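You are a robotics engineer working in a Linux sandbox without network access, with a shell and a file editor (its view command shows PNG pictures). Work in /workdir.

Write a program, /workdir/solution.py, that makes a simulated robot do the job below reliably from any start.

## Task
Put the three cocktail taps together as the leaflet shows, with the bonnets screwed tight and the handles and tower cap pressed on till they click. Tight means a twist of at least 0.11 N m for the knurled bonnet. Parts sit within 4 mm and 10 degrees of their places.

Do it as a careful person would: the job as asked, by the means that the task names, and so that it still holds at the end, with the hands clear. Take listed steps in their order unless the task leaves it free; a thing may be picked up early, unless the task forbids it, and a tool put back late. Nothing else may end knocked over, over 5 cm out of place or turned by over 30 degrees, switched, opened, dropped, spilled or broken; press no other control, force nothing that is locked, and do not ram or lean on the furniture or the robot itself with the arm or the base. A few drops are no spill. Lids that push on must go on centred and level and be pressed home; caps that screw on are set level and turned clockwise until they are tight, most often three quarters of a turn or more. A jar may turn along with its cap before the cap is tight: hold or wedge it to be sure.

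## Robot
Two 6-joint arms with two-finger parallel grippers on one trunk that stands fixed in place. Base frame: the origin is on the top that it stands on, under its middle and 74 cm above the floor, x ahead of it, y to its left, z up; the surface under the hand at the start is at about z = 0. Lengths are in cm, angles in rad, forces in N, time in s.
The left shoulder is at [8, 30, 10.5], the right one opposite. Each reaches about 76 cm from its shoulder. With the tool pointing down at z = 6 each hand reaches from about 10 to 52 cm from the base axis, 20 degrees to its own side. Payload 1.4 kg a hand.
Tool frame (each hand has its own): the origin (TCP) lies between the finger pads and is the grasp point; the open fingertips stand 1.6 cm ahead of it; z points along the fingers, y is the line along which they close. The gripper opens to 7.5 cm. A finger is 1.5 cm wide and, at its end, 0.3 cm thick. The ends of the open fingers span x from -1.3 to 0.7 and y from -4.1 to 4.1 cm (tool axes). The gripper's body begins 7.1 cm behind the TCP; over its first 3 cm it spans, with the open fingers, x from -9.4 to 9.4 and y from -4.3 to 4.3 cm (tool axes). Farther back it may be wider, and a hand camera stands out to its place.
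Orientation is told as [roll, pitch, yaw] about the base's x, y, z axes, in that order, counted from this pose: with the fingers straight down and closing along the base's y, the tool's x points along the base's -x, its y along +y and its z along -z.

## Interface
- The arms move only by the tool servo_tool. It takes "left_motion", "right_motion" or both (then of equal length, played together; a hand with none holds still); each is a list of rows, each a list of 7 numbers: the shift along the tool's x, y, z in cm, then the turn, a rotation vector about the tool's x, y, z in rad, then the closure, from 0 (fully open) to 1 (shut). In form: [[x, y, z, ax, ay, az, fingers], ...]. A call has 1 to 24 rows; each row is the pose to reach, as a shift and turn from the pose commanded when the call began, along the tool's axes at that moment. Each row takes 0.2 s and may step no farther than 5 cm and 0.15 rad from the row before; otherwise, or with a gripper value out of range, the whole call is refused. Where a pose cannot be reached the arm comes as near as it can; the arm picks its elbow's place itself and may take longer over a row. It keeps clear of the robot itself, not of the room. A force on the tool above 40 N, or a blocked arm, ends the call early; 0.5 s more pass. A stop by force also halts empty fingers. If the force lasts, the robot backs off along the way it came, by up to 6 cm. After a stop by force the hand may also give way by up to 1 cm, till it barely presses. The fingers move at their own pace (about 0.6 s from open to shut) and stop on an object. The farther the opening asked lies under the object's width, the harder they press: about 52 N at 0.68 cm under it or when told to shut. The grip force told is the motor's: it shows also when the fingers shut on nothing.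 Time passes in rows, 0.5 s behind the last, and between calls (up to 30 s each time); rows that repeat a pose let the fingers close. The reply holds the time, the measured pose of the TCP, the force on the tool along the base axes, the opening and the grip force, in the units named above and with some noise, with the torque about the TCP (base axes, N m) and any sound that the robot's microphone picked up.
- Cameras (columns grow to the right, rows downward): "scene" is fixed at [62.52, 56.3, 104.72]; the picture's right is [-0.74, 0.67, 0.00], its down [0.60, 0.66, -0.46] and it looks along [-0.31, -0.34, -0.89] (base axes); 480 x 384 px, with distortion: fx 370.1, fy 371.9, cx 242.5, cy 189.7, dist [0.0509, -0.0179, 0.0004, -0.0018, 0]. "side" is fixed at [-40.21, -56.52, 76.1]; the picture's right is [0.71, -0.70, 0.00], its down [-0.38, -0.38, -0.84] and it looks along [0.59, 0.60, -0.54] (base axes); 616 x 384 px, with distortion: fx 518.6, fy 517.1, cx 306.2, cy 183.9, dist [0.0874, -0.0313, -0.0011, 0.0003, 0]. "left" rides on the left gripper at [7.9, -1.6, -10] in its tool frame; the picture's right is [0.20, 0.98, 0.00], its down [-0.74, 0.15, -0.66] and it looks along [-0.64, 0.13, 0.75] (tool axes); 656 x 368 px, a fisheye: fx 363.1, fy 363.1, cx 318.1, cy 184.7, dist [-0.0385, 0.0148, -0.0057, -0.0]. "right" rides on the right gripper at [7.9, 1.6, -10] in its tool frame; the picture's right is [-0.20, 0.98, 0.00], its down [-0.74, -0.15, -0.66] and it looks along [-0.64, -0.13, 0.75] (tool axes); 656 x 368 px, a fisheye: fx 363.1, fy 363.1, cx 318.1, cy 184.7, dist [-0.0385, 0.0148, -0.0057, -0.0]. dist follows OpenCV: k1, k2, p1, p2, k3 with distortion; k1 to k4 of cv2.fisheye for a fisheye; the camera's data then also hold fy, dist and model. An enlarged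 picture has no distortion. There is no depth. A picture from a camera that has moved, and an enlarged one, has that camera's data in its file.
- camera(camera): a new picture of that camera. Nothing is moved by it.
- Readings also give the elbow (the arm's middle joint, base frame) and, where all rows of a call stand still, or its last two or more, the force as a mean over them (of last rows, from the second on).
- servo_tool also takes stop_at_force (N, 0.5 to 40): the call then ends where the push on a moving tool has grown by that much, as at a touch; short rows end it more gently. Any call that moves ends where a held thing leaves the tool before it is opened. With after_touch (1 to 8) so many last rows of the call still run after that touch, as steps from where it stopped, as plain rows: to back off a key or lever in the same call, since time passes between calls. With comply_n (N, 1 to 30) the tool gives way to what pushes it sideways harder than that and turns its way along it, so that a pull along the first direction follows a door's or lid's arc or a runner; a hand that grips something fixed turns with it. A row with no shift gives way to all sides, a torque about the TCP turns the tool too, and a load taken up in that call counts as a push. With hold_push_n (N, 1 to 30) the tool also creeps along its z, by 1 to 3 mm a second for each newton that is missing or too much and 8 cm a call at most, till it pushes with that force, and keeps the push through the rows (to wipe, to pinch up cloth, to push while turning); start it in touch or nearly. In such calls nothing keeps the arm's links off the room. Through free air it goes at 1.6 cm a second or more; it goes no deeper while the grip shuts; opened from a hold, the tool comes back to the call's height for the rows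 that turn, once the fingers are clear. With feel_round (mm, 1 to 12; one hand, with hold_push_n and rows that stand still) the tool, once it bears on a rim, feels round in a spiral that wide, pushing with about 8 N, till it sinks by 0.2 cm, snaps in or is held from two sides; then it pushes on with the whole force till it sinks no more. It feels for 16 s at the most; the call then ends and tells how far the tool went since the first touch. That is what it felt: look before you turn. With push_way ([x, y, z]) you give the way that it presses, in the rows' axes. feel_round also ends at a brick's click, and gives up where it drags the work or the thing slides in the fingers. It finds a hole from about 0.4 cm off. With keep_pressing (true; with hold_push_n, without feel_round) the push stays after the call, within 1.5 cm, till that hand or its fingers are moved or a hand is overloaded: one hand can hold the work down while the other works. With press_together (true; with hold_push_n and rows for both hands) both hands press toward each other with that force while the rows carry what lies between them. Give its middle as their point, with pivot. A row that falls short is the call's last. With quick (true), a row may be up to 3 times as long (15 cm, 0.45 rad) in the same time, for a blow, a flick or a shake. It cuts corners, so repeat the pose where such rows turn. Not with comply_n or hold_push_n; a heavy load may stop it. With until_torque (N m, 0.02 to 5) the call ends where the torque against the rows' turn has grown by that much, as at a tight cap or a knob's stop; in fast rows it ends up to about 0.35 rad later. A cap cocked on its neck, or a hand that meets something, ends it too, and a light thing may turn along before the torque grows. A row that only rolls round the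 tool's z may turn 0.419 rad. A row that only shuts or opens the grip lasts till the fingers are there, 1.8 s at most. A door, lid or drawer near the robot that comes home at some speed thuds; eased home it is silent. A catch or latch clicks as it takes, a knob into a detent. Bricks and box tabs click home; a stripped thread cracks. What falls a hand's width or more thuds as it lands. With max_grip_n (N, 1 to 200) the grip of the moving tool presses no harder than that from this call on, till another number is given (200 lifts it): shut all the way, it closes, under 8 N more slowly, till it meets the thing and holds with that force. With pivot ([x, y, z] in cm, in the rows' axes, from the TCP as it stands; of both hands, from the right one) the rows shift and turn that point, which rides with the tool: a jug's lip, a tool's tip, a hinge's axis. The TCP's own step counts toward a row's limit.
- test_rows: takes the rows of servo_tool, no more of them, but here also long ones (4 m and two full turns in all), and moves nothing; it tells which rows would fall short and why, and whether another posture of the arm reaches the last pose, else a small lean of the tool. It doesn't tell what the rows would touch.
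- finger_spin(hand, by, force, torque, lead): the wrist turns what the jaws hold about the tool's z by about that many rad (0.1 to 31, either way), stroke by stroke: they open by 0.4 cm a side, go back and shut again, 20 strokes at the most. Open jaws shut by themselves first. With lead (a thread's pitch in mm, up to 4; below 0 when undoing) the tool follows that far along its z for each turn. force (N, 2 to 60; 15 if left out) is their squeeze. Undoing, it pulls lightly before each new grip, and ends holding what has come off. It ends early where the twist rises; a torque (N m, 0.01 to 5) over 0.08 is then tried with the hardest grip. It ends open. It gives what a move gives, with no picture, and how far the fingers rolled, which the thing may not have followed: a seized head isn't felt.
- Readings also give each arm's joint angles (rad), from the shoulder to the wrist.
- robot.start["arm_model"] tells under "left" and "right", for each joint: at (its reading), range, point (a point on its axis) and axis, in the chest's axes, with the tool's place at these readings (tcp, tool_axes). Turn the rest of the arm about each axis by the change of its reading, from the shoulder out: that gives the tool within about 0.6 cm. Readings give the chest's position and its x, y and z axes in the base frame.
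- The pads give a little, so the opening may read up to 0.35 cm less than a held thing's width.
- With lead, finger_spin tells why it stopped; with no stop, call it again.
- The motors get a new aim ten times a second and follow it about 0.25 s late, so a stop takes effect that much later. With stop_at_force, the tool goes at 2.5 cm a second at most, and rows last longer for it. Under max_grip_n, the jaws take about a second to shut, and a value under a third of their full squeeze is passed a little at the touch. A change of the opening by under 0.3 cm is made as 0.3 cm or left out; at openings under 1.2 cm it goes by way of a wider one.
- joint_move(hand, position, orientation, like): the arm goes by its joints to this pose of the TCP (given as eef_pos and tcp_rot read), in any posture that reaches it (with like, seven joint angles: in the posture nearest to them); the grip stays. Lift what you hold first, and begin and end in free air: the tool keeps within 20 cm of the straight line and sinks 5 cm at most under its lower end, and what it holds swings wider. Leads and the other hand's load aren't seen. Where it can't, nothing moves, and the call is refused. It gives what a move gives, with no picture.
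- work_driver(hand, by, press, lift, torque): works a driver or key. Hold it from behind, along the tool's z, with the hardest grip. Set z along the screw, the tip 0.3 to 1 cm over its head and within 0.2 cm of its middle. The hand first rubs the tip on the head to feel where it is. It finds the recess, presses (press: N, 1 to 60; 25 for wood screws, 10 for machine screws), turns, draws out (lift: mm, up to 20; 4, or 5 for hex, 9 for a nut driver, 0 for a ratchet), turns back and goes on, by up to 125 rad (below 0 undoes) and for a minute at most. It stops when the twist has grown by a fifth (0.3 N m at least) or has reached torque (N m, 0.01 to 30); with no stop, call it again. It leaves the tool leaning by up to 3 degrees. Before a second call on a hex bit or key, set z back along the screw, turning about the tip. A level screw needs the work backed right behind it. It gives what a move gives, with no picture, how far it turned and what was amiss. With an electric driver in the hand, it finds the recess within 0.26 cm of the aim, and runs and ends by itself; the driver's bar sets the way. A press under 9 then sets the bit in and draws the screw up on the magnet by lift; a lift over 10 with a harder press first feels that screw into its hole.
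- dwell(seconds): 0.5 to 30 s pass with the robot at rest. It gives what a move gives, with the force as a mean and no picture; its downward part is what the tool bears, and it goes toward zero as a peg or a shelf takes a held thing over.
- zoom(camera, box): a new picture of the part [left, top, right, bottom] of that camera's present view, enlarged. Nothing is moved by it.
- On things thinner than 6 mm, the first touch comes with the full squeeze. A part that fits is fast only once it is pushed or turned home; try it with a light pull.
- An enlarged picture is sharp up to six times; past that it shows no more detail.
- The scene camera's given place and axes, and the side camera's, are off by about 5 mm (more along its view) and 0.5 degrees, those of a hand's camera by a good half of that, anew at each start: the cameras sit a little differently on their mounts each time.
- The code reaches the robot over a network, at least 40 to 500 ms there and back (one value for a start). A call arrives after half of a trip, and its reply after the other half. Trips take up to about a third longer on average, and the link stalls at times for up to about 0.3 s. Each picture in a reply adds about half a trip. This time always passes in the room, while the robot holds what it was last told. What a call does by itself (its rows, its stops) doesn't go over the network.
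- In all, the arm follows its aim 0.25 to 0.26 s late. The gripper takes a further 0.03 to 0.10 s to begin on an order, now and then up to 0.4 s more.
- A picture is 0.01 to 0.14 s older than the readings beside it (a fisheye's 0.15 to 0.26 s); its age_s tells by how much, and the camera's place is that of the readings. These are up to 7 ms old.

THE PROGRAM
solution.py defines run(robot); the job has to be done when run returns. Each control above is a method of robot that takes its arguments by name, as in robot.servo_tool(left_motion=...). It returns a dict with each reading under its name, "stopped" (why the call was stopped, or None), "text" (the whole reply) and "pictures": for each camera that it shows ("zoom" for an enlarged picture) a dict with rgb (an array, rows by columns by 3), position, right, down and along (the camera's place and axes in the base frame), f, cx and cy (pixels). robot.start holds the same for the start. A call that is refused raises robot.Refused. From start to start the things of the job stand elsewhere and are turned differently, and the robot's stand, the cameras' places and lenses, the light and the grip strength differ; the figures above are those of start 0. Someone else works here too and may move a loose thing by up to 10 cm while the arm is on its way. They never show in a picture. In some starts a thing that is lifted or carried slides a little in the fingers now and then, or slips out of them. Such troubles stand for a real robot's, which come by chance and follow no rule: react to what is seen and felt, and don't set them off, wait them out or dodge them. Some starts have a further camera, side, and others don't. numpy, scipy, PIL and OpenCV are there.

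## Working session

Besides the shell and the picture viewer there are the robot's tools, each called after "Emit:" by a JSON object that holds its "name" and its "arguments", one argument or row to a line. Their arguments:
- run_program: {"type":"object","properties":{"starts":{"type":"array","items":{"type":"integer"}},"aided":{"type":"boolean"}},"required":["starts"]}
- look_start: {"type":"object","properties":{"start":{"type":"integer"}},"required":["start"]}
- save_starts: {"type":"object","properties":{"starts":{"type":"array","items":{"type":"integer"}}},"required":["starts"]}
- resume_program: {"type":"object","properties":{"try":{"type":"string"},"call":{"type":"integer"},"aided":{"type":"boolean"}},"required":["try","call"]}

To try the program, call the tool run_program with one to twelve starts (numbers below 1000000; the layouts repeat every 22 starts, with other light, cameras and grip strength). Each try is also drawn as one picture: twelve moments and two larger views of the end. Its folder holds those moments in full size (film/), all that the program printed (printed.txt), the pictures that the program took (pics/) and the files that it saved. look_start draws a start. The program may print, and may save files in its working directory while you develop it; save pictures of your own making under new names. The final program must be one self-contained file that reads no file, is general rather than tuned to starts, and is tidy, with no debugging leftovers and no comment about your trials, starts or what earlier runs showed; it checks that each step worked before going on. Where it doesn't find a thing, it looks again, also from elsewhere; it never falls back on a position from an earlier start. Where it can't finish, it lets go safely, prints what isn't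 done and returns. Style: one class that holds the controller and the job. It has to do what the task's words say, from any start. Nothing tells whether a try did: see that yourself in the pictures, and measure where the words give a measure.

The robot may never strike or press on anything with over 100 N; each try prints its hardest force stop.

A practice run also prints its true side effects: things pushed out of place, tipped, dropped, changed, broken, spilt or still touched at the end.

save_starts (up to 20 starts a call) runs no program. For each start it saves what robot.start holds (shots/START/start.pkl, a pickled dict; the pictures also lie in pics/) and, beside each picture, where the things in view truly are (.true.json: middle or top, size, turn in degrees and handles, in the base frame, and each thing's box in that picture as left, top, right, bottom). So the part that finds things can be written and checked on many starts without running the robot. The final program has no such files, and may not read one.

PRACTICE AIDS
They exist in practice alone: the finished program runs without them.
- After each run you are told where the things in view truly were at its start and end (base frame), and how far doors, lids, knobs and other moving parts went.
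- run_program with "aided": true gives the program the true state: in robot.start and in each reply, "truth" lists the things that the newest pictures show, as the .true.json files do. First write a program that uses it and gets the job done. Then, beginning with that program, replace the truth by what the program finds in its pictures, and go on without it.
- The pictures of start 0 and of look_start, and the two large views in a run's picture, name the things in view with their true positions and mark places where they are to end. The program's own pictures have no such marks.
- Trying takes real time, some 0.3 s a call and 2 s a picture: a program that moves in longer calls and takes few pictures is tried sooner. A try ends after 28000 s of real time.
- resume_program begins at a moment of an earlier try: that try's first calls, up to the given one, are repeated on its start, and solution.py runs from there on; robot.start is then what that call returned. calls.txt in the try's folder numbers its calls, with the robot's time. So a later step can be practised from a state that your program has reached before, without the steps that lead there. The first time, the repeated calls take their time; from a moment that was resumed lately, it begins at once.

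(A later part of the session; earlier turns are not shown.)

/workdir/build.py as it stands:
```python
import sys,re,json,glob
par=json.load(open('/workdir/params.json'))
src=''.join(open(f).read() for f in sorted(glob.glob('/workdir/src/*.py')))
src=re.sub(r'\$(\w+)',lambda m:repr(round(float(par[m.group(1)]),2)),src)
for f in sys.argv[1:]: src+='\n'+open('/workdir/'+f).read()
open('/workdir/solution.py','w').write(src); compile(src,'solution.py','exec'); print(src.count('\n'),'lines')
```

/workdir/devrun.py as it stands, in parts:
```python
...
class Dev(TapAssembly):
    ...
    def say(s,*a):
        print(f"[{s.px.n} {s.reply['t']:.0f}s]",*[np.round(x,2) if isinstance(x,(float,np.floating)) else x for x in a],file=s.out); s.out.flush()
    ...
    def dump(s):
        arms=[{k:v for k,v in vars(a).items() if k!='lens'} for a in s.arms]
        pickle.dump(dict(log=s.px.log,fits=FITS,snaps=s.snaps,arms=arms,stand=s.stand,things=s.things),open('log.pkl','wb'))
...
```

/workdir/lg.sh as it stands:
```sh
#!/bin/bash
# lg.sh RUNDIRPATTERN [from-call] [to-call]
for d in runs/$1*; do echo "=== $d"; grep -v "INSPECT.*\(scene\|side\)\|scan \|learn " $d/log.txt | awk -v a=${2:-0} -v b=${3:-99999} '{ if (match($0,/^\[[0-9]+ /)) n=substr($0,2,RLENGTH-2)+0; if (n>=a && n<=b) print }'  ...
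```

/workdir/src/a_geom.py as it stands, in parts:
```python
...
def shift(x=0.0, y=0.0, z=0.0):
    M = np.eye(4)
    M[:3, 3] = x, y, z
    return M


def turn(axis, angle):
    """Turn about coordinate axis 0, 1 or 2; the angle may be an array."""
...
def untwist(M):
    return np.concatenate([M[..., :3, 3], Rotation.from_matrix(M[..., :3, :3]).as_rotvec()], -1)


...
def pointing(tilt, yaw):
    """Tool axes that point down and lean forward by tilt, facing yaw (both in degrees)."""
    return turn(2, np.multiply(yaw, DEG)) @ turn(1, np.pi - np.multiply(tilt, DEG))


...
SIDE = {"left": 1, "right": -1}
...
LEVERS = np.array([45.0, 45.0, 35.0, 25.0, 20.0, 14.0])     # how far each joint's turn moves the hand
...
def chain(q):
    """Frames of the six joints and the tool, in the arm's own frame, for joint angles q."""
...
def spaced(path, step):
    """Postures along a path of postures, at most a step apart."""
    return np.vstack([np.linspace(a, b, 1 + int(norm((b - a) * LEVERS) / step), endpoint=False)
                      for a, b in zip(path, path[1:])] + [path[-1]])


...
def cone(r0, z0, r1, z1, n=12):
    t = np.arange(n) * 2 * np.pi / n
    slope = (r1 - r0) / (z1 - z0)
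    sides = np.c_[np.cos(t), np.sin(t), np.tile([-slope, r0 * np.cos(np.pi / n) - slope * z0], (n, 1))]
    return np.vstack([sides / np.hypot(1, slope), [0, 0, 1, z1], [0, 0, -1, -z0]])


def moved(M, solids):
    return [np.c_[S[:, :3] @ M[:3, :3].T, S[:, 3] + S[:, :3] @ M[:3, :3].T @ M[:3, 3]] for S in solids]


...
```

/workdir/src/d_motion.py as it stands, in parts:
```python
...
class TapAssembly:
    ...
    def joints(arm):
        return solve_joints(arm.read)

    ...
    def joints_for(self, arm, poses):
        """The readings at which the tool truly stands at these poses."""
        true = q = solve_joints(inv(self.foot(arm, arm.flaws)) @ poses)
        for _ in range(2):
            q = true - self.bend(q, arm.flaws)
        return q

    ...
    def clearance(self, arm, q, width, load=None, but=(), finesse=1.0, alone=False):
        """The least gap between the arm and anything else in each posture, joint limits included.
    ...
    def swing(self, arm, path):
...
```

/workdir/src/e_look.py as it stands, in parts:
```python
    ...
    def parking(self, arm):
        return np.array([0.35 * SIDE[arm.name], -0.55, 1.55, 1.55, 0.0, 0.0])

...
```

```bash
cd /workdir; W=190 ./lg.sh 032_start3 660 762 | head -120; echo; W=190 ./lg.sh 032_start5 215 245
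```

```text
=== runs/032_start3
[660 1290s] stroke 8 (np.int64(7), False) [0.05, 0.04, 0.02] true [29.3, 10.5, 19.8] [18.7, 20.9] 65.0 0
[664 1299s] stroke 8 (np.int64(7), False) [-0.01, -0.12, 0.04] true [29.3, 10.5, 19.8] [18.7, 20.9] 14.0 0
[668 1308s] stroke 8 (np.int64(7), False) [0.0, 0.0, 0.05] true [29.3, 10.5, 19.7] [18.6, 20.8] -38.0 0
[672 1318s] stroke 8 (np.int64(7), False) [0.03, -0.25, 0.04] true [29.3, 10.5, 19.7] [18.6, 20.8] -90.0 0
[676 1328s] > {'hold_push_n': 3, 'until_torque': 0.15} ['stopped in row 8 (right hand): the torque grew by the amount asked; the commanded pose is now the measured one']
[677 1330s] stroke 8 (np.int64(5), True) [0.17, -0.02, 0.4] true [29.3, 10.5, 19.7] [18.6, 20.8] -129.0 0
[681 1338s] > {'hold_push_n': 3, 'until_torque': 0.15} ['stopped in row 3 (right hand): the torque grew by the amount asked; the commanded pose is now the measured one']
[682 1339s] stroke 8 (np.int64(0), True) [0.08, -0.13, 0.16] true [29.3, 10.5, 19.7] [18.6, 20.8] -129.0 0
[686 1344s] sight_place match 0.68 643 moved mm [0.5 -0.5 0.2] deg [-0. 0. 0.]
[687 1344s] sight_on_tower match 0.7 211 moved mm [0.3 1.9 -0.5] deg [0.5 -0.1 0. ]
[687 1344s] SEEN bonnet True [-10. 0.2 18.55] [0.5 -0.1 0. ] tilt 0.53 true [29.3, 10.5, 19.7] [18.6, 20.8] -129.0 0
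[687 1344s] checkpoint done bonnet 1353
[687 1344s] STEP bonnet [-10.03 -7.8 19.1 ]
[687 1344s] fetch bonnet left tilt 45.0 w 2.9 [0. 0. 0.]
[692 1360s] INSPECT bonnet left no match 0.19 paint 0.0 share 1.0 n 317 at [-34.1 -2.2 -0.15] -130.0 tilt 0.14
[692 1360s] SETBACK the bonnet is not where it was true [29.3, 10.5, 19.7] [18.6, 20.8] -129.0 0
[692 1360s] checkpoint setback 1362
[693 1362s] > {} ["left hand out of reach, approached as far as the arm can: row 4 (row 4: the arm would meet the robot's body; short by 0.7 cm and 0.087 rad)"]
[693 1362s] SETBACK the left arm stopped on its way: left hand out of reach, approached as far as the arm can true [29.3, 10.5, 19.7] [18.6, 20.8] -129.0 0
[693 1362s] checkpoint setback 1364
[696 1367s] INSPECT bonnet left no match 0.12 paint 0.0 share 1.0 n 342 at [-36.06 -4.15 -0.06] -130.0 tilt 0.06
[699 1370s] INSPECT bonnet left no match 0.25 paint 0.93 share 0.7 n 223 at [-31.15 8.67 -0.27] -0.0 tilt 1.06
[700 1370s] INSPECT bonnet left no match 0.42 paint 0.58 share 1.0 n 277 at [-39.7 -15.95 0.23] -0.0 tilt 0.16
[703 1373s] INSPECT bonnet left no match 0.43 paint 0.15 share 0.29 n 108 at [-38.79 -1.12 -0.09] 0.0 tilt 0.91
[704 1373s] INSPECT bonnet left no match 0.22 paint 0.0 share 1.0 n 372 at [-31.59 10.35 -0.31] -0.0 tilt 0.13
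[705 1373s] INSPECT bonnet left no match 0.24 paint 0.5 share 0.55 n 202 at [-37.43 -0.96 0.03] 0.0 tilt 0.86
[711 1389s] INSPECT bonnet right sure match 0.67 paint 1.0 share 1.0 n 298 at [-28.05 -32.4 0.23] -0.0 tilt 1.4
[711 1389s] fetch bonnet left tilt 45.0 w 2.9 [0. 0. 0.]
[716 1402s] INSPECT bonnet left sure match 0.66 paint 1.0 share 1.0 n 288 at [-28.52 -32.05 -0.3 ] -120.0 tilt 0.46
[717 1404s] > {'stop_at_force': 14} ["left hand out of reach, approached as far as the arm can: row 2 (row 2: the arm would meet the robot's body; short by 0.6 cm and 0.0 rad)"]
[718 1406s] SETBACK something is in the left hand's way true [29.3, 10.5, 19.7] [18.6, 20.8] -129.0 0
[718 1406s] checkpoint setback 1400
[721 1411s] INSPECT bonnet left sure match 0.66 paint 0.01 share 1.01 n 374 at [-28.15 -32.24 -0.19] -120.0 tilt 0.36
[721 1411s] fetch bonnet left tilt 45.0 w 2.9 [0. 0. 0.]
[724 1416s] INSPECT bonnet left sure match 0.68 paint 1.0 share 1.0 n 287 at [-28.48 -32.06 -0.24] -120.0 tilt 0.34
[725 1418s] > {'stop_at_force': 14} ["left hand out of reach, approached as far as the arm can: row 2 (row 2: the arm would meet the robot's body; short by 0.8 cm and 0.0 rad)"]
[726 1420s] SETBACK something is in the left hand's way true [29.3, 10.5, 19.7] [18.6, 20.8] -129.0 0
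[726 1420s] checkpoint setback 1411
[729 1425s] INSPECT bonnet left sure match 0.64 paint 0.07 share 0.99 n 359 at [-28.47 -32.2 -0.12] -120.0 tilt 0.15
[729 1425s] fetch bonnet left tilt 45.0 w 2.9 [0. 0. 0.]
[732 1432s] INSPECT bonnet left sure match 0.69 paint 1.0 share 0.99 n 289 at [-28.49 -32.06 -0.3 ] -120.0 tilt 0.34
[733 1433s] > {'stop_at_force': 14} ["left hand out of reach, approached as far as the arm can: row 1 (row 1: the arm would meet the robot's body; short by 0.5 cm and 0.0 rad)"]
[734 1435s] SETBACK something is in the left hand's way true [29.3, 10.5, 19.7] [18.6, 20.8] -129.0 0
[734 1435s] checkpoint setback 1422
[737 1442s] INSPECT bonnet left sure match 0.66 paint 1.0 share 1.0 n 379 at [-28.4 -32.24 -0.17] -120.01 tilt 0.77
[737 1442s] fetch bonnet left tilt 45.0 w 2.9 [0. 0. 0.]
[739 1448s] > {} ["left hand out of reach, approached as far as the arm can: row 19 (row 19: the arm would meet the robot's body; short by 0.7 cm and 0.105 rad)"]
[739 1448s] SETBACK the left arm stopped on its way: left hand out of reach, approached as far as the arm can true [29.3, 10.5, 19.7] [18.6, 20.8] -129.0 0
[739 1448s] checkpoint setback 1430
[739 1448s] fetch bonnet left tilt 45.0 w 2.9 [0. 0. 0.]
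[741 1450s] INSPECT bonnet left sure match 0.68 paint 1.0 share 1.0 n 291 at [-28.24 -32.04 -0.29] -120.0 tilt 0.47
[742 1451s] > {'stop_at_force': 14} ["left hand out of reach, approached as far as the arm can: row 1 (row 1: the arm would meet the robot's body; short by 0.5 cm and 0.0 rad)"]
[743 1453s] SETBACK something is in the left hand's way true [29.3, 10.5, 19.7] [18.6, 20.8] -129.0 0
[743 1453s] checkpoint setback 1434
[747 1460s] INSPECT bonnet left sure match 0.67 paint 1.0 share 1.0 n 379 at [-28.47 -32.18 -0.15] -120.01 tilt 0.86
[747 1460s] fetch bonnet left tilt 45.0 w 2.9 [0. 0. 0.]
[751 1469s] INSPECT bonnet left sure match 0.68 paint 1.0 share 1.0 n 290 at [-28.48 -32.04 -0.28] -120.0 tilt 0.29
[752 1470s] > {'stop_at_force': 14} ["left hand out of reach, approached as far as the arm can: row 1 (row 1: the arm would meet the robot's body; short by 0.5 cm and 0.0 rad)"]
[753 1472s] SETBACK something is in the left hand's way true [29.3, 10.5, 19.7] [18.6, 20.8] -129.0 0
[753 1472s] checkpoint setback 1447
[756 1478s] INSPECT bonnet left sure match 0.64 paint 0.05 share 1.01 n 375 at [-28.41 -32.24 -0.15] -120.0 tilt 0.27
[756 1478s] fetch bonnet left tilt 45.0 w 2.9 [0. 0. 0.]
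[759 1484s] INSPECT bonnet left sure match 0.68 paint 1.0 share 1.0 n 291 at [-28.45 -32.04 -0.2 ] -120.0 tilt 0.35
[760 1485s] > {'stop_at_force': 14} ["left hand out of reach, approached as far as the arm can: row 1 (row 1: the arm would meet the robot's body; short by 0.5 cm and 0.0 rad)"]
[761 1487s] SETBACK something is in the left hand's way true [29.3, 10.5, 19.7] [18.6, 20.8] -129.0 0
[761 1487s] checkpoint setback 1458
[761 1487s] Traceback (most recent call last):
 File "solution.py", line 1924, in run
 try: experiment(d)
 ~~~~~~~~~~^^^
 File "solution.py", line 1942, in experiment
 d.say('STEP',kind,goal[:3,3]); d.mount(kind,goal); d.checkpoint('done '+kind)
 ~~~~~~~^^^^^^^^^^^
 File "solution.py", line 1804, in mount
 raise Setback("the %s could not be mounted" % kind)
<run_path>.Setback: the bonnet could not be mounted


=== runs/032_start5
[215 489s] approach off mm [-0.3 0.5 0.2] deg [-0. 0.3 -0.1] F [0.6, -0.4, 1.4] T [0.03, 0.04, 0.04] w 4.56 35.5
[216 492s] low off mm [8.1 -2.2 13. ] deg [-1.2 -3.6 0.5] F [0.2, -0.2, 5.7] T [0.07, 0.05, 0.01] w 4.54 34.1
[216 492s] true [35.2, 18.3, 23.1] [19.6, 26.6] -93.0 13
[218 500s] low off mm [6.3 -1.6 10.6] deg [-1.4 -3. 0.7] F [1.0, -1.0, 9.9] T [0.13, -0.07, 0.01] w 4.51 32.4
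[218 500s] true [35.0, 18.3, 23.1] [19.7, 26.6] -92.0 12
[219 500s] measure_grip match 0.65 197 moved mm [-0.3 0.3 -1.2] deg [0.7 -1.9 3.4]
[221 503s] measure_grip match 0.65 224 moved mm [0.4 -0.4 -0.3] deg [-0.6 3. -0.2]
[223 506s] sight_place match 0.64 203 moved mm [-0.4 0.7 -0.7] deg [0.4 0.4 0. ]
[223 506s] CROSS red left hand [33.81 18.71 23.2 ] z [0.82 -0.1 ] true [34.0, 18.5, 23.2] [19.6, 26.7] -94.0 12
[228 513s] approach off mm [-0.2 -0.9 -1.9] deg [0.3 0.1 -0.1] F [-0.4, 1.5, -2.1] T [-0.03, -0.01, -0.03] w 4.37 38.3
[229 516s] low off mm [8.4 -1.2 15.1] deg [-1.2 -3.6 0.7] F [-0.6, -0.4, 6.5] T [0.1, 0.02, 0.05] w 4.35 38.2
[229 516s] true [35.3, 18.4, 23.1] [19.6, 26.7] -96.0 14
[230 522s] > {} ['heard: thud', 'stopped in row 24 (left hand): the held thing left the tool; the commanded pose is now the measured one']
[230 522s] SETBACK the red slipped out of the fingers true [27.6, 9.8, 3.0] [2.6, 3.4] 154.0 90
[230 522s] checkpoint setback 548
[235 533s] SCAN 235 left red 3
[236 533s] INSPECT red left no match 0.65 paint 0.0 share 0.84 n 203 at [-8.13 10.37 2.2 ] 179.73 tilt 4.07
[237 533s] INSPECT red left no match 0.62 paint 0.0 share 0.56 n 135 at [-8.21 7.85 2.64] 0.79 tilt 1.83
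[238 533s] INSPECT red left no match 0.59 paint 0.0 share 0.28 n 65 at [-7.81 5.4 2.59] 3.45 tilt 1.53
[240 552s] SCAN 240 left red 3
[241 552s] INSPECT red left sure match 0.63 paint 1.0 share 0.78 n 270 at [-15.51 0.02 3.63] 3.56 tilt 90.39
[243 576s] INSPECT red left sure match 0.67 paint 1.0 share 0.9 n 302 at [-15.48 -0.47 3.27] 7.13 tilt 89.86
[243 576s] SETBACK no arm can carry the red to its place true [27.6, 9.8, 3.0] [2.6, 3.4] 154.0 90
[243 576s] checkpoint setback 616
[243 576s] SETBACK no arm can carry the red to its place true [27.6, 9.8, 3.0] [2.6, 3.4] 154.0 90
[243 576s] checkpoint setback 616
[243 576s] SETBACK no arm can carry the red to its place true [27.6, 9.8, 3.0] [2.6, 3.4] 154.0 90
[243 576s] checkpoint setback 616
[243 576s] SETBACK no arm can carry the red to its place true [27.6, 9.8, 3.0] [2.6, 3.4] 154.0 90
[243 576s] checkpoint setback 616
[243 576s] SETBACK no arm can carry the red to its place true [27.6, 9.8, 3.0] [2.6, 3.4] 154.0 90
[243 576s] checkpoint setback 616
[243 576s] SETBACK no arm can carry the red to its place true [27.6, 9.8, 3.0] [2.6, 3.4] 154.0 90
[243 576s] checkpoint setback 616
[243 576s] SETBACK no arm can carry the red to its place true [27.6, 9.8, 3.0] [2.6, 3.4] 154.0 90
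[243 576s] checkpoint setback 616
[243 576s] SETBACK no arm can carry the red to its place true [27.6, 9.8, 3.0] [2.6, 3.4] 154.0 90
[243 576s] checkpoint setback 616
[243 576s] Traceback (most recent call last):
 File "solution.py", line 1924, in run
 try: experiment(d)
 ~~~~~~~~~~^^^
 File "solution.py", line 1942, in experiment
 d.say('STEP',kind,goal[:3,3]); d.mount(kind,goal); d.checkpoint('done '+kind)
 ~~~~~~~^^^^^^^^^^^
 File "solution.py", line 1804, in mount
 raise Setback("the %s could not be mounted" % kind)
<run_path>.Setback: the red could not be mounted
```

View /workdir/runs/032_start3/film.png

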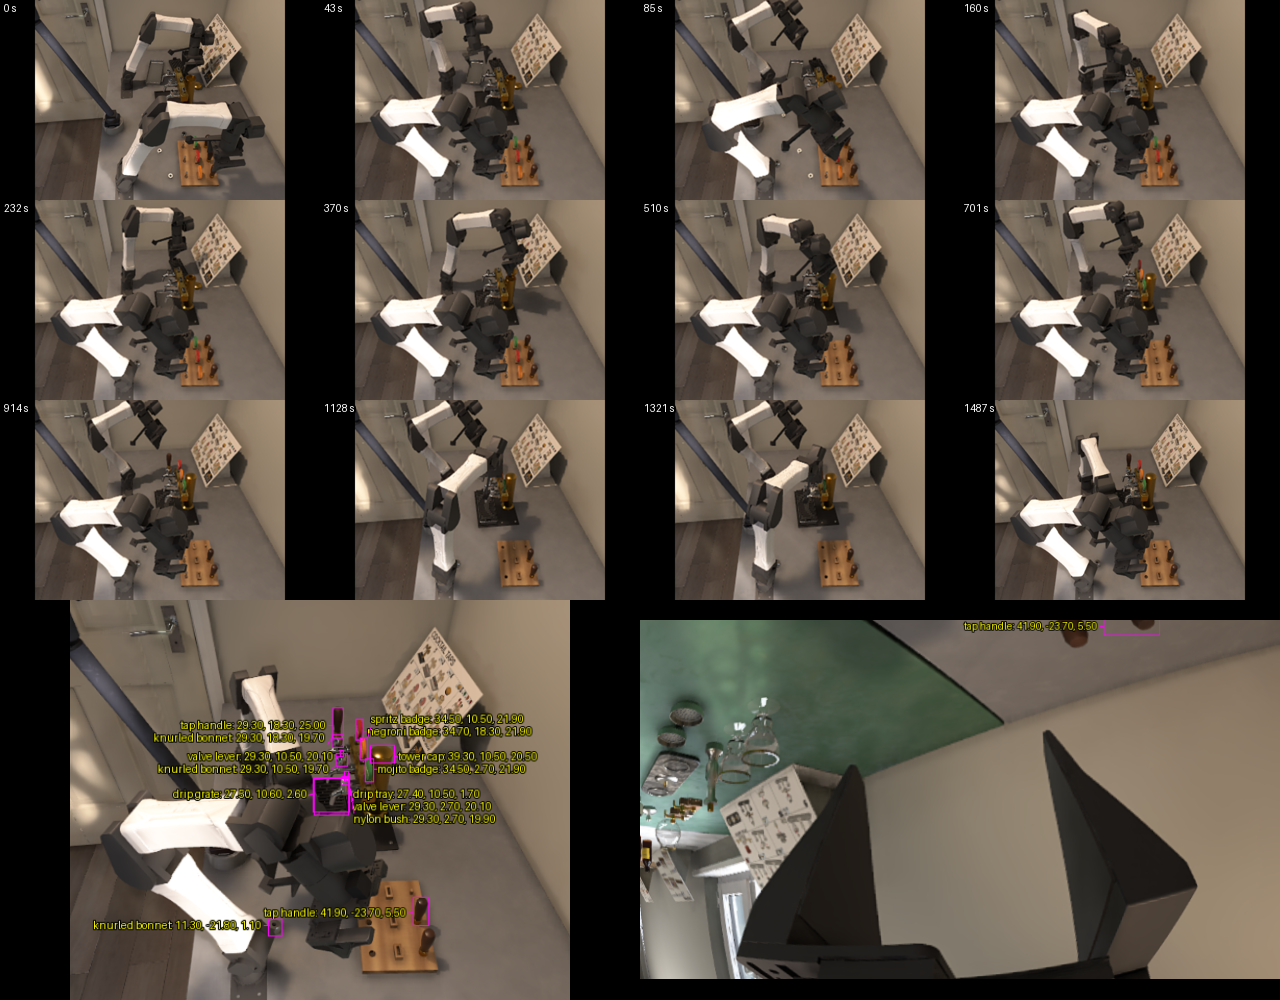

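```bash
cd /workdir; W=190 ./lg.sh 032_start5 150 216; grep "bonnet" runs/032_start3/log.txt | grep "sure" | head
```

```text
=== runs/032_start5
[151 368s] sight_place match 0.79 412 moved mm [2.9 0.3 -0.7] deg [0.3 0.4 0.2]
[153 373s] approach off mm [0.1 0.1 -1.8] deg [0.3 -0.1 -0.1] F [1.3, -4.1, 1.9] T [0.03, 0.06, 0.02] w 0.0 38.1
[157 382s] nudged [-0.05 4.08 -0.37] -0.0
[160 389s] sight_place match 0.84 580 moved mm [1.6 -0.4 -0.1] deg [0.1 0.2 0. ]
[161 389s] sight_long match 0.79 1172 moved mm [-1.5 -2.6 0.9] deg [0. -0.2 -0.1]
[161 389s] SEEN grate [-11.99 0.01 1.09] up [-0.25 -0.01] yaw 0.53 true [27.4, 10.5, 2.6] [1.0, 4.2] -90.0 0
[161 389s] checkpoint done grate 418
[161 389s] STEP cap [0. 0. 19.]
[161 389s] fetch cap left tilt 30.0 w 5.4 [0. 0. 0.]
[163 397s] INSPECT cap left sure match 0.79 paint 0.5 share 1.0 n 271 at [7.43 20.35 0.01] -0.0 tilt 0.13
[169 408s] approach off mm [-0.3 0.2 -1.1] deg [-0.1 0.1 -0. ] F [2.5, 0.1, 0.0] T [-0.01, 0.02, -0.02] w 7.45 0.1
[171 412s] lifted off mm [0. 0. 0.] deg [0. 0. -0.] F [0.2, 0.3, -2.3] T [-0.01, -0.03, 0.02] w 5.29 53.7
[171 412s] carry cap 39 50 top 23.78 tilt 1.65 cpu 1.2
[173 416s] measure_grip match 0.76 310 moved mm [0.4 -0.1 -0.2] deg [0.3 0.1 0.1]
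[175 419s] sight_place match 0.78 200 moved mm [1. 2.4 -0.5] deg [0.1 -0. 0.3]
[175 419s] CROSS cap left hand [39.39 10.6 22.33] z [0.43 -0.26] true [39.2, 10.2, 22.1] [20.7, 23.6] -120.0 0
[180 426s] approach off mm [-0.2 -1. -0. ] deg [-0. -0.1 -0.1] F [2.6, -0.9, 0.8] T [0.01, 0.02, 0.0] w 5.29 52.9
[181 428s] > {'stop_at_force': 10} ['stopped in row 5 (left hand): FORCE']
[181 428s] low off mm [-0.9 -0.9 11.7] deg [-0.3 -0.4 -0.2] F [-4.0, 3.3, -3.5] T [-0.05, -0.04, -0.03] w 5.29 53.1
[181 428s] true [39.3, 10.5, 21.2] [19.7, 22.7] -120.0 1
[183 435s] > {'stop_at_force': 10} ['stopped in row 4 (left hand): FORCE']
[183 435s] low off mm [-0.3 0.3 5.7] deg [-0.4 -0.5 -0.2] F [-1.6, 1.5, -0.4] T [0.03, 0.03, 0.04] w 5.29 53.3
[183 435s] true [39.3, 10.5, 20.6] [19.1, 22.1] -120.0 1
[184 435s] measure_grip match 0.76 241 moved mm [-0.3 0.2 0.1] deg [0.1 0.4 -0. ]
[184 435s] release off mm [-0.5 0.5 2.8] deg [-0.3 -0.1 -0.2] F [-1.6, 1.5, -0.4] T [0.03, 0.03, 0.04] w 5.29 53.3
[184 435s] true [39.3, 10.5, 20.6] [19.1, 22.1] -120.0 1
[187 439s] sight_place match 0.73 195 moved mm [-0.5 -0.3 -0.1] deg [0.1 -0.1 -0. ]
[188 439s] sight_on_tower match 0.8 186 moved mm [-0.3 0.3 3.2] deg [0.3 0.5 -0. ]
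[188 439s] SEEN cap True [-0.04 0.03 19.32] [0.2 0.6 -30. ] tilt 0.6 true [39.3, 10.5, 20.6] [19.1, 22.0] -120.0 0
[188 439s] prod left [0.33 -0.19 22.93] z [0.56 -0.32 -0.77]
[191 444s] sight_place match 0.77 133 moved mm [0.3 1.8 -0.1] deg [0. -0.2 0.2]
[194 451s] approach off mm [0.9 0.1 -0.6] deg [-0.5 -0.2 -0. ] F [1.2, -1.8, 2.8] T [0.03, 0.05, 0.02] w 0.0 40.5
[195 452s] push [-0.51 0.3 23.5 ] [0.55 -0.32 -0.77] [-1.6, 0.6, 3.2] true [39.3, 10.5, 20.6] [19.1, 22.0] -120.0 0
[196 453s] push [-0.59 0.28 23.37] [0.56 -0.31 -0.77] [0.4, -0.2, 12.4] true [39.3, 10.5, 20.6] [19.1, 22.0] -120.0 0
[197 454s] push [-0.62 0.51 23.18] [0.55 -0.31 -0.77] [-1.4, 0.0, 16.6] true [39.3, 10.5, 20.6] [19.1, 22.0] -120.0 0
[198 456s] > {} ['heard: snap']
[198 456s] push [-0.65 0.48 22.61] [0.54 -0.31 -0.78] [-1.1, 1.1, 17.9] true [39.3, 10.5, 20.5] [19.0, 21.9] -120.0 0
[199 458s] push [-0.34 0.28 23.71] [0.56 -0.33 -0.76] [-1.4, 0.2, -2.5] true [39.3, 10.5, 20.5] [19.0, 21.9] -120.0 0
[200 460s] pressed true [39.3, 10.5, 20.5] [19.0, 21.9] -120.0 0
[200 460s] checkpoint done cap 483
[200 460s] STEP red [-4.79 7.8 18.6 ]
[200 460s] fetch red left tilt 60.0 w 5.0 [0. 0. 0.]
[203 467s] INSPECT red left sure match 0.81 paint 0.99 share 0.76 n 165 at [3.95 -31.72 1.2 ] -8.64 tilt 0.23
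[206 473s] approach off mm [0.5 -0.5 -0.5] deg [0.1 0.2 -0.2] F [0.7, -3.3, -0.6] T [-0.02, -0.05, 0.03] w 6.26 0.1
[208 478s] lifted off mm [0. 0. 0.] deg [-0. -0. 0.] F [1.4, -3.8, 0.4] T [0.02, 0.05, 0.05] w 4.56 36.1
[208 478s] carry red 85 92 top 25.75 tilt 2.2 cpu 0.4
[210 483s] measure_grip match 0.66 229 moved mm [0.8 -0.4 -15.4] deg [2.1 -1.3 1.1]
[211 483s] measure_grip match 0.66 230 moved mm [-0.2 -0.1 -0. ] deg [0.3 -0.8 0.4]
[213 486s] sight_place match 0.63 185 moved mm [-0.3 2.8 0. ] deg [0.1 -0.6 0.4]
[213 486s] CROSS red left hand [34.86 18.25 24.15] z [0.84 -0.05] true [34.6, 18.1, 24.2] [20.7, 27.8] -92.0 7
[215 489s] approach off mm [-0.3 0.5 0.2] deg [-0. 0.3 -0.1] F [0.6, -0.4, 1.4] T [0.03, 0.04, 0.04] w 4.56 35.5
[216 492s] low off mm [8.1 -2.2 13. ] deg [-1.2 -3.6 0.5] F [0.2, -0.2, 5.7] T [0.07, 0.05, 0.01] w 4.54 34.1
[216 492s] true [35.2, 18.3, 23.1] [19.6, 26.6] -93.0 13
[13 6s] INSPECT bonnet scene sure match 0.69 paint 1.0 share 0.85 n 102 at [-24.43 -25.4   -0.02] -0.0 tilt 0.07
[14 6s] INSPECT bonnet scene sure match 0.61 paint 1.0 share 0.88 n 71 at [ 3.26 27.84  0.03] 0.0 tilt 0.06
[19 6s] INSPECT bonnet side sure match 0.55 paint 1.0 share 1.0 n 109 at [-35.27  -3.31  -0.02] 0.0 tilt 0.13
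[365 668s] INSPECT bonnet right sure match 0.64 paint 1.0 share 1.0 n 212 at [ -5.29 -19.5    0.2 ] -0.0 tilt 0.47
[370 682s] INSPECT bonnet left sure match 0.7 paint 1.0 share 1.0 n 297 at [ -5.59 -19.25  -0.38] -20.0 tilt 0.61
[569 1094s] INSPECT bonnet right sure match 0.63 paint 1.0 share 1.0 n 290 at [-24.6  -25.42   0.15] 130.0 tilt 0.32
[711 1389s] INSPECT bonnet right sure match 0.67 paint 1.0 share 1.0 n 298 at [-28.05 -32.4    0.23] -0.0 tilt 1.4
[716 1402s] INSPECT bonnet left sure match 0.66 paint 1.0 share 1.0 n 288 at [-28.52 -32.05  -0.3 ] -120.0 tilt 0.46
[721 1411s] INSPECT bonnet left sure match 0.66 paint 0.01 share 1.01 n 374 at [-28.15 -32.24  -0.19] -120.0 tilt 0.36
[724 1416s] INSPECT bonnet left sure match 0.68 paint 1.0 share 1.0 n 287 at [-28.48 -32.06  -0.24] -120.0 tilt 0.34
```

```bash
cd /workdir; cat show.py; grep -h "carry\|SETBACK\|detour" runs/032_start3/log.txt | head -50 | cut -c1-150
```

```text
import sys
from dev import *
def pics(run):
    L=pickle.load(open(run+'/log.pkl','rb')); zs=[e[0] for e in L['log'] if e[1]=='zoom']
    fs=sorted(glob.glob(run+'/pics/*_zoom.png'))[-len(zs):]
    return L,dict(zip(zs,fs))
def load(f):
    j=json.load(open(f[:-4]+'.json')); j['rgb']=cv2.imread(f)[:,:,::-1]; v=make_view(j); return v
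if __name__=='__main__':
    a=sys.argv[1:]; run=lastrun()
    if a and a[0].startswith('r'): run=glob.glob('/workdir/runs/%03d*'%int(a[0][1:]))[0] if '_' not in a[0] else '/workdir/runs/'+a[0][1:]; a=a[1:]
    cols=3; w=520; raw=False
    while a and a[0][0] in 'cwx':
        if a[0][0]=='c': cols=int(a[0][1:])
        elif a[0][0]=='w': w=int(a[0][1:])
        else: raw=True
        a=a[1:]
    L,P=pics(run); ims=[]; want=[]
    for x in a:
        if '-' in x: lo,hi=map(int,x.split('-')); want+=[n for n in P if lo<=n<=hi]
        else: want.append(int(x))
    for n in (want or P):
        v=load(P[n]); k=w/max(v.size); im=cv2.resize((255*(cv2.imread(P[n])/255)**.75).astype(np.uint8),None,fx=k,fy=k,interpolation=cv2.INTER_AREA if k<1 else cv2.INTER_CUBIC); t=str(n)
        for F in L['fits']:
            if F['n']==n and not raw:
                v.pose=F['C']; v.screens=F['screens']; draw(F['s'],F['M'],v,im,k,spacing=7/k,col=(0,255,0) if F['match']>.6 else (0,0,255)); t+=' %s %.2f'%(F['who'][:7],F['match'])
        cv2.putText(im,t[:60],(4,16),0,.5,(0,255,255),1); ims.append(im)
    tile(ims,'/workdir/view/a.png',cols)
[69 120s] carry tray 73 125 top 8.61 tilt 6.63 cpu 14.3
[113 228s] SETBACK the grate is not where it was true [40.0, 42.8, 1.6] [0.0, 3.2] -82.0 0
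[128 258s] carry grate 68 162 top 16.67 tilt 45.1 cpu 33.5
[162 366s] carry cap 38 48 top 23.38 tilt 0.09 cpu 0.4
[193 420s] carry red 82 83 top 24.47 tilt 0.94 cpu 0.2
[218 458s] carry orange 115 126 top 24.42 tilt 1.85 cpu 0.5
[242 502s] carry green 35 38 top 24.2 tilt 0.89 cpu 0.2
[266 540s] carry lever 56 64 top 32.32 tilt 21.99 cpu 0.6
[287 580s] carry bush 52 59 top 24.96 tilt 4.43 cpu 0.7
[375 693s] carry bonnet 46 66 top 26.25 tilt 3.66 cpu 1.5
[458 891s] carry handle 63 75 top 24.9 tilt 0.62 cpu 0.4
[489 952s] carry lever 80 83 top 22.5 tilt 0.94 cpu 0.3
[508 987s] carry lever 70 72 top 22.81 tilt 0.15 cpu 0.3
[531 1026s] carry bush 55 69 top 25.99 tilt 1.77 cpu 0.4
[553 1066s] carry bush 72 74 top 24.62 tilt 1.92 cpu 0.4
[575 1107s] carry bonnet 81 86 top 25.42 tilt 3.58 cpu 0.4
[692 1360s] SETBACK the bonnet is not where it was true [29.3, 10.5, 19.7] [18.6, 20.8] -129.0 0
[693 1362s] SETBACK the left arm stopped on its way: left hand out of reach, approached as far as the arm can true [29.3, 10.5, 19.7] [18.6, 20.8] -12
[718 1406s] SETBACK something is in the left hand's way true [29.3, 10.5, 19.7] [18.6, 20.8] -129.0 0
[726 1420s] SETBACK something is in the left hand's way true [29.3, 10.5, 19.7] [18.6, 20.8] -129.0 0
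[734 1435s] SETBACK something is in the left hand's way true [29.3, 10.5, 19.7] [18.6, 20.8] -129.0 0
[739 1448s] SETBACK the left arm stopped on its way: left hand out of reach, approached as far as the arm can true [29.3, 10.5, 19.7] [18.6, 20.8] -12
[743 1453s] SETBACK something is in the left hand's way true [29.3, 10.5, 19.7] [18.6, 20.8] -129.0 0
[753 1472s] SETBACK something is in the left hand's way true [29.3, 10.5, 19.7] [18.6, 20.8] -129.0 0
[761 1487s] SETBACK something is in the left hand's way true [29.3, 10.5, 19.7] [18.6, 20.8] -129.0 0
```

```bash
cd /workdir; for d in runs/02[6-9]* runs/03*; do echo "== $d"; awk '/fetch /{k=$0; sub(/.*fetch /,"",k); split(k,a," "); kind=a[1]; first=1} /lifted/{w=$(NF-1)} /measure_grip/{ if(first){ s=$0; sub(/.*moved mm/,"",s); gsub(/ +/," ",s); printf "%s w%s %s | ", kind, w, s; first=0}} /SETBACK/{s=$0; sub(/true.*/,"",s); printf "\n  %s\n", s}' $d/log.txt | cut -c1-1500 | uniq | head -12; echo; done
```

```text
== runs/026_start0
bonnet w2.76  [-0.1 1.3 5.3] deg [-0. -0.1 0. ] | 

== runs/027_start0
bonnet w2.76  [-0.8 1.2 1.7] deg [-0. -0.2 0. ] | 

== runs/028_start0
bonnet w2.76  [0.4 0.4 1.5] deg [ 0. -0.2 0. ] | handle w2.28  [-0.3 1.2 1.5] deg [-4.2 2.2 0.2] | 

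== runs/029_start0
handle w2.28  [-1.3 0.3 0.7] deg [ 0.1 -0.6 -0.2] | lever w0.69  [-1.4 -0.9 1.4] deg [ 0.9 -0.7 -0. ] | lever w0.69  [-2. -0.2 1.8] deg [ 0.5 -0.4 0. ] | bush w1.79  [-2.3 -2.2 -0.6] deg [-0.1 -0.1 0. ] | 

== runs/030_start0
cap w5.29  [0.3 0.4 2. ] deg [0.8 0.1 0.2] | 

== runs/030_start1

== runs/030_start2

== runs/030_start4
cap w5.28  [-0.2 0.3 0.3] deg [ 0.8 -0.3 0.2] | 

== runs/031_start0
cap w5.29  [-0.2 0.5 0.8] deg [0.5 0.1 0.1] | red w4.9  [0.7 0.4 1.2] deg [-0.1 -1.6 -0.5] | red w4.9  [0. 0.5 0.2] deg [-0.4 -0.4 1. ] | orange w4.9  [-0.5 -0. -0.6] deg [-3.5 -2.5 -1.3] | green w4.9  [ 1.1 -0.3 2.3] deg [ 0.7 -0.6 0.3] | lever w0.67  [ 1.5 -3.1 -0.1] deg [-1. -1.6 -0.1] | bush w1.79  [ 1.3 -0.3 -0.9] deg [ 0.5 -0.2 0.1] | bonnet w2.76  [-0.2 0.7 1.6] deg [ 0.2 -0.3 0.1] | handle w2.28  [-0.3 -0.5 0.2] deg [-0. -0.3 -0.1] | lever w0.69  [-1.1 -0.2 1.1] deg [ 1.2 -1.1 -0.1] | lever w0.69  [-0.2 -0.2 1.6] deg [ 0.5 -0.2 0.1] | bush w1.79  [1.1 1.4 0.4] deg [-0.1 -0.5 -0.2] | bush w1.68  [ 2.6 -1.5 -0.5] deg [ 0.2 -0.4 0.2] | bonnet w2.78  [-0. -1.6 0.9] deg [-0.4 -0.1 -0.2] | bonnet w2.81  [0.1 1. 0.8] deg [-0.2 -0.7 0.2] | handle w2.3  [ 0.6 -0.3 1.2] deg [0.4 0.5 0.3] | handle w2.28  [-0.1 -0.4 0.9] deg [0.2 0.1 0.1] | 

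== runs/031_start1
cap w5.26  [ 0.2 -0.2 2.2] deg [0.6 0.3 0.1] | red w4.9  [ 0.6 0.7 -2.1] deg [ 1.4 -1.6 -0.3] | orange w4.9  [ 0.3 -0.2 0.6] deg [-0.7 -2.8 -0.6] | green w4.9  [ 1. 0.3 -0.2] deg [ 1.4 -0.3 0.5] | lever w0.68  [-0.3 -0.1 -0.5] deg [ 0.1 -0.7 0.1] | bush w1.75  [ 1.8 -0.4 -0.9] deg [-0.5 -1.4 0.1] | bonnet w2.77  [0. 0.9 0. ] deg [-1.2 -1.8 -0. ] | 
  [323 583s] SETBACK the bonnet is not where it was 

  [327 589s] SETBACK no arm can carry the bonnet to its place 

  [327 589s] SETBACK no arm can carry the bonnet to its place 

  [327 589s] SETBACK no arm can carry the bonnet to its place 

  [327 589s] SETBACK no arm can carry the bonnet to its place 

  [327 589s] SETBACK no arm can carry the bonnet to its place 

== runs/031_start2
cap w5.25  [ 0.8 -0.7 0.6] deg [1.2 1. 0. ] | 
  [236 481s] SETBACK the red lies in the hand so that it cannot be put down 

  [236 481s] SETBACK the red lies in the hand so that it cannot be put down 

  [264 546s] SETBACK no arm can carry the red to its place 

  [264 546s] SETBACK no arm can carry the red to its place 

  [264 546s] SETBACK no arm can carry the red to its place 

  [264 546s] SETBACK no arm can carry the red to its place 

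== runs/031_start4

  [90 193s] SETBACK the tray slipped out of the fingers 

  [135 266s] SETBACK the tray is not where it was 

  [159 312s] SETBACK the tray did not come up: stopped in row 5 (right hand): the force on the tool passed its limit at 51 N (the readings are from after the stop); the commanded pose is now the measured one 

  [160 313s] SETBACK the right arm stopped on its way: stopped in row 3 (right hand): the force on the tool passed its limit at 49 N (the readings are from after the stop); the commanded pose is now the measured one 

  [161 315s] SETBACK the right arm stopped on its way: stopped in row 2 (right hand): the force on the tool passed its limit at 49 N (the readings are from after the stop); the commanded pose is now the measured one 

  [161 315s] SETBACK a pose is out of the right arm's reach 

== runs/032_start3

  [113 228s] SETBACK the grate is not where it was 
cap w5.28  [-0.2 0.7 1.4] deg [0.4 0.6 0. ] | red w4.92  [2.6 0.4 1.4] deg [ 4.9 -2.1 3.4] | orange w4.9  [ 1. 0.1 -0.2] deg [-0.7 -2.4 -1.4] | green w4.9  [-0.9 0.2 -2.2] deg [ 2.6 -0.5 0.1] | lever w0.68  [-1.2 1.2 -1.3] deg [-0.1 -0.4 0. ] | bush w1.8  [ 0.4 -0.4 -1.2] deg [-0.2 -0. -0. ] | bonnet w2.76  [ 2.2 -0.7 0.3] deg [ 0.2 -0.4 0.1] | handle w2.3  [-0. 0.1 1.2] deg [ 0.6 -0.5 0.3] | lever w0.7  [-1. 0.1 0.3] deg [ 0.5 -0.9 -0.1] | lever w0.68  [-1.1 -0.7 -0.6] deg [ 0.3 -0.8 -0.1] | bush w1.8  [ 2.1 1.9 -0.9] deg [ 0.1 -0.3 -0.2] | bush w1.72  [ 1.3 1.8 -1.8] deg [ 0.5 -0.3 0. ] | bonnet w2.8  [ 1.4 2.4 -0.3] deg [ 0.4 -0.4 -0. ] | 
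  [692 1360s] SETBACK the bonnet is not where it was 

  [693 1362s] SETBACK the left arm stopped on its way: left hand out of reach, approached as far as the arm can 

  [718 1406s] SETBACK something is in the left hand's way 

  [726 1420s] SETBACK something is in the left hand's way 

  [734 1435s] SETBACK something is in the left hand's way 

== runs/032_start5
cap w5.29  [ 0.4 -0.1 -0.2] deg [0.3 0.1 0.1] | red w4.56  [ 0.8 -0.4 -15.4] deg [ 2.1 -1.3 1.1] | 
  [230 522s] SETBACK the red slipped out of the fingers 

  [243 576s] SETBACK no arm can carry the red to its place 

  [243 576s] SETBACK no arm can carry the red to its place 

  [243 576s] SETBACK no arm can carry the red to its place 

  [243 576s] SETBACK no arm can carry the red to its place 

  [243 576s] SETBACK no arm can carry the red to its place 
```

```bash
cd /workdir; grep -l test_rows *.py old/* -r | head; cat dev.py | head -60; cat study.py | head -70
```

```text
import json,re,pickle,glob,sys,time
import numpy as np, cv2
np.set_printoptions(suppress=True,precision=3,linewidth=190)
def params(): return json.load(open('/workdir/params.json'))
def subst(src,par,nd=3): return re.sub(r'\$(\w+)',lambda m:repr(round(float(par[m.group(1)]),nd)),src)
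def source(f): return open('/workdir/src/'+f).read()
exec(source('a_geom.py')+source('b_vision.py'))
def shapes(par=None):
    g=dict(globals()); exec(subst(source('c_shapes.py'),par or params(),6),g); return g
exec(subst(source('c_shapes.py'),params()))
from tile import tile
def draw(s,M,view,im=None,k=1,col=(0,255,0),gamma=.7,spacing=5):
    if im is None: im=cv2.resize((255*(np.clip(view.rgb[:,:,::-1],0,255)/255)**gamma).astype(np.uint8),None,fx=k,fy=k,interpolation=cv2.INTER_CUBIC)
    for p in outline(s,M,view,spacing)[2]: cv2.circle(im,tuple(np.round(((p+.5)*k-.5)*16).astype(int)),14,col,-1,cv2.LINE_AA,4)
    return im
def pinhole(p,f=None,size=None):
    """remap a start picture to a pinhole one"""
    H,W=p['rgb'].shape[:2]; f=f or p['f']; w,h=size or (W,H); K=np.array([[p['f'],0,p['cx']],[0,p.get('fy',p['f']),p['cy']],[0,0,1]]); N=np.array([[f,0,w/2],[0,f,h/2],[0,0,1]])
    if p.get('model')=='fisheye': m=cv2.fisheye.initUndistortRectifyMap(K,np.array(p['dist']),np.eye(3),N,(w,h),cv2.CV_32FC1)
    else: m=cv2.initUndistortRectifyMap(K,np.array(p.get('dist',[0.]*5)),np.eye(3),N,(w,h),cv2.CV_32FC1)
    return dict(p,rgb=cv2.remap(np.ascontiguousarray(p['rgb']),*m,cv2.INTER_CUBIC,borderMode=cv2.BORDER_REPLICATE),f=f,cx=w/2,cy=h/2)
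def refine(groups,free,sched=(3,3,2,2,1.5,1.5,1,1,.8,.8),pw=20,save=True):
    """groups: Records with M, items=[(maker(g)->shape, view)], spread, pivot(optional)"""
    par=params(); n=len(free)
    for G in groups: G.M0=G.M.copy(); G.pivot=getattr(G,'pivot',np.eye(4))
    for sg in sched:
        g0=shapes(par); gs=[shapes({**par,f:par[f]+1e-4}) for f in free]
        A=np.zeros((n,n)); b=np.zeros(n); keep=[]
        for G in groups:
            rows=[]
            for mk,v in G.items:
                s=mk(g0); P,Q,uv,nr=outline(s,G.M,v,5); N=inv(v.pose)@G.M; eye=inv(N)[:3,3]; step=5*norm(eye)/v.f
                if not len(P): continue
                P0=edges(s,eye,step)[0]; idx=np.array([np.argmin(np.abs(P0-p).sum(1)) for p in P])
                g=v.f/Q[:,2:]*np.c_[nr,-(nr*Q[:,:2]).sum(1)/Q[:,2]]@N[:3,:3]; Jp=np.zeros((len(P),n))
                for j,gg in enumerate(gs):
                    P1=edges(mk(gg),eye,step)[0]
                    if P1.shape==P0.shape: Jp[:,j]=((P1-P0)[idx]*g).sum(1)/1e-4
                Jp[np.abs(Jp)>2e3]=0; g=g@G.pivot[:3,:3]
                off,w=edge_peaks(v,uv,nr,int(3*sg+2)); a=w*np.exp(-.5*(off/sg)**2); tot=a.sum(1)
                rows.append(np.c_[g,np.cross(apply(inv(G.pivot),P),g),tot/(tot+.15),(a*off).sum(1)/(tot+1e-9),Jp])
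            r=np.vstack(rows); Jm,W,tgt,Jp=r[:,:6],r[:,6],r[:,7],r[:,8:]; G.match=W.mean()
            pr=np.diag(np.square(2/np.array(G.spread))); sofar=untwist(inv(G.M0@G.pivot)@G.M@G.pivot)
            Hm=inv(Jm.T@(Jm*W[:,None])+pr); B=Jm.T@(Jp*W[:,None]); gm=Jm.T@(W*tgt)*1.3-pr@sofar
            A+=Jp.T@(Jp*W[:,None])-B.T@Hm@B; b+=Jp.T@(W*tgt)*1.3-B.T@Hm@gm; keep.append((Hm,B,gm))
        x=np.linalg.solve(A+pw*np.eye(n),b)
        for f,d in zip(free,x): par[f]=round(par[f]+float(d),4)
        for G,(Hm,B,gm) in zip(groups,keep): G.M=G.M@G.pivot@twist(Hm@(gm-B@x))@inv(G.pivot)
    print({k:round(par[k],3) for k in free}); print(np.round([G.match for G in groups],2))
    if save: json.dump(par,open('/workdir/params.json','w'))
    return shapes(par)
def setp(**kw):
    p=params(); p.update(kw); json.dump(p,open('/workdir/params.json','w'))
def base_of(h): return shift(6,30*SIDE[h])
def grid(r,step,dims=2):
    a=np.arange(-r,r+1e-6,step); return np.array([(x,y,0) for x in a for y in a])
def coarse(s,M,v,r=3,step=.4,yaws=(0,),depths=(0,)):
    """shift across the view"""
    best=(-9,M); d=apply(M,(0,0,0))-v.pose[:3,3]; d/=norm(d); u=np.cross(d,v.pose[:3,0]); u/=norm(u); off=grid(r,step)@np.array([u,np.cross(d,u),d])
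    for a in yaws:
from dev import *
TW=pickle.load(open('towers.pkl','rb'))
def world(S):
    T=load_class(); d=T(Record(start=pickle.load(open(f'shots/{S}/start.pkl','rb')))); d.stand=inv(levelled(TW[S],0))
    th=[t for t in truths(S,d.stand) if t.kind in('tray','grate','cap','bush','bonnet','rack')]; R=th[-1].pose
    for c,y in RACK_ROW.items():
        th+=[Record(kind=c,pose=R@shift(0,y,1.4)),Record(kind='lever',pose=R@shift(-5.2,y,.5)),Record(kind='handle',pose=R@shift(5.2,y,1.4))]
    d.things=[Record(kind='tower',pose=np.eye(4))]+th+[Record(kind='leaflet',pose=shift(14,29,0))]
    d.room=[np.array([[-1.0,0,0,-TABLE[1][0]]]),np.array([[0,-1.0,0,-TABLE[1][1]]])]+moved(d.stand,[cone(4.5,0,4.5,12),cone(3,0,3,120)]+[s for y in (30,-30) for s in moved(shift(6,y),[cone(5.5,0,5.5,14.5)])])
    return d
def H(spot,point,tilt,yaw): return shift(*spot)@pointing(tilt,yaw)@shift(-point[0],0,-point[1])
def rate(d,arm,t,at,hold,turns,width,lifts):
    poses=at@turn(2,np.arange(turns)*2*np.pi/turns)@hold; return d.freedom(arm,poses,width,[t],lifts).max()
```

```bash
cd /workdir; cat > x7.py <<'EOF'
def experiment(d):
    for arm in d.arms:
        q, goal = d.joints(arm), d.parking(arm)
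        d.swing(arm, [q, np.r_[q[0], goal[1:]], goal]); arm.flaws=np.zeros(15)
    d.room=[cone(4.5, 0, 4.5, 12), cone(3, 0, 3, 120)]+[S for y in (30, -30) for S in moved(shift(6, y), [cone(5.5, 0, 5.5, 6), cone(5.5, 6, 6.8, 9), cone(6.8, 9, 6.8, 15)])]
    rng=np.random.default_rng(1); out=[]; t0=time.time()
    for n in range(100000):
        if time.time()-t0>420: break
        arm=d.arms[n%2]; s=SIDE[arm.name]
        c=[(0,0),(6,-30*s),(6,30*s)][rng.choice(3,p=(.3,.45,.25))]
        N=300; a=rng.uniform(-2.2,2.2,N); r=rng.uniform(4,20,N)
        P=pointing(rng.uniform(-30,55,N),rng.uniform(0,360,N))@turn(0,rng.uniform(-.2,.2,N)); P[:,:3,3]=np.c_[c[0]+r*np.cos(a),c[1]+r*np.sin(a),rng.uniform(1.8,8,N) if rng.random()<.6 else rng.uniform(2,30,N)]
        q=d.joints_for(arm,P); g=d.clearance(arm,q,7.5); room=d.room; d.room=[]; g0=d.clearance(arm,q,7.5); d.room=room
        ok=np.flatnonzero((g<0.5)&(g>-2)&(g0>1.2))
        if not len(ok): continue
        q=q[ok[0]]; S=q+rng.normal(size=(200,6))*[.2,.15,.15,.2,.1,.1]; gs=d.clearance(arm,S,7.5); S=S[gs>4]
        if not len(S): continue
        S=S[norm((S-q)*LEVERS,axis=1).argmin()]
        q0=d.joints(arm); mid=np.r_[(q0[0]+S[0])/2,0.2,1.2,1.2,0,0]
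        w=spaced([q0,mid,S],2)
        if d.clearance(arm,w,7.5).min()<2.5: continue
        Q=np.vstack([w[np.linspace(0,len(w)-1,9).astype(int)[1:]],np.linspace(S,q,17)[1:]])
        cl=float(rng.choice([0,0.35,0.9]))
        rows=[[*map(float,untwist(inv(arm.read)@M)),cl] for M in chain(Q)[6]]
        try: r=d.px.test_rows(**{arm.name+'_motion':rows})
        except Exception as e: d.say('refused',e); continue
        out.append((arm.name,Q,cl,r['text'],c))
        if len(out)<6: d.say(r['text'])
    pickle.dump((out,[d.joints(a) for a in d.arms]),open('probe.pkl','wb')); print(len(out))
EOF
python3 build.py devrun.py x7.py
```

```text
1965 lines
```

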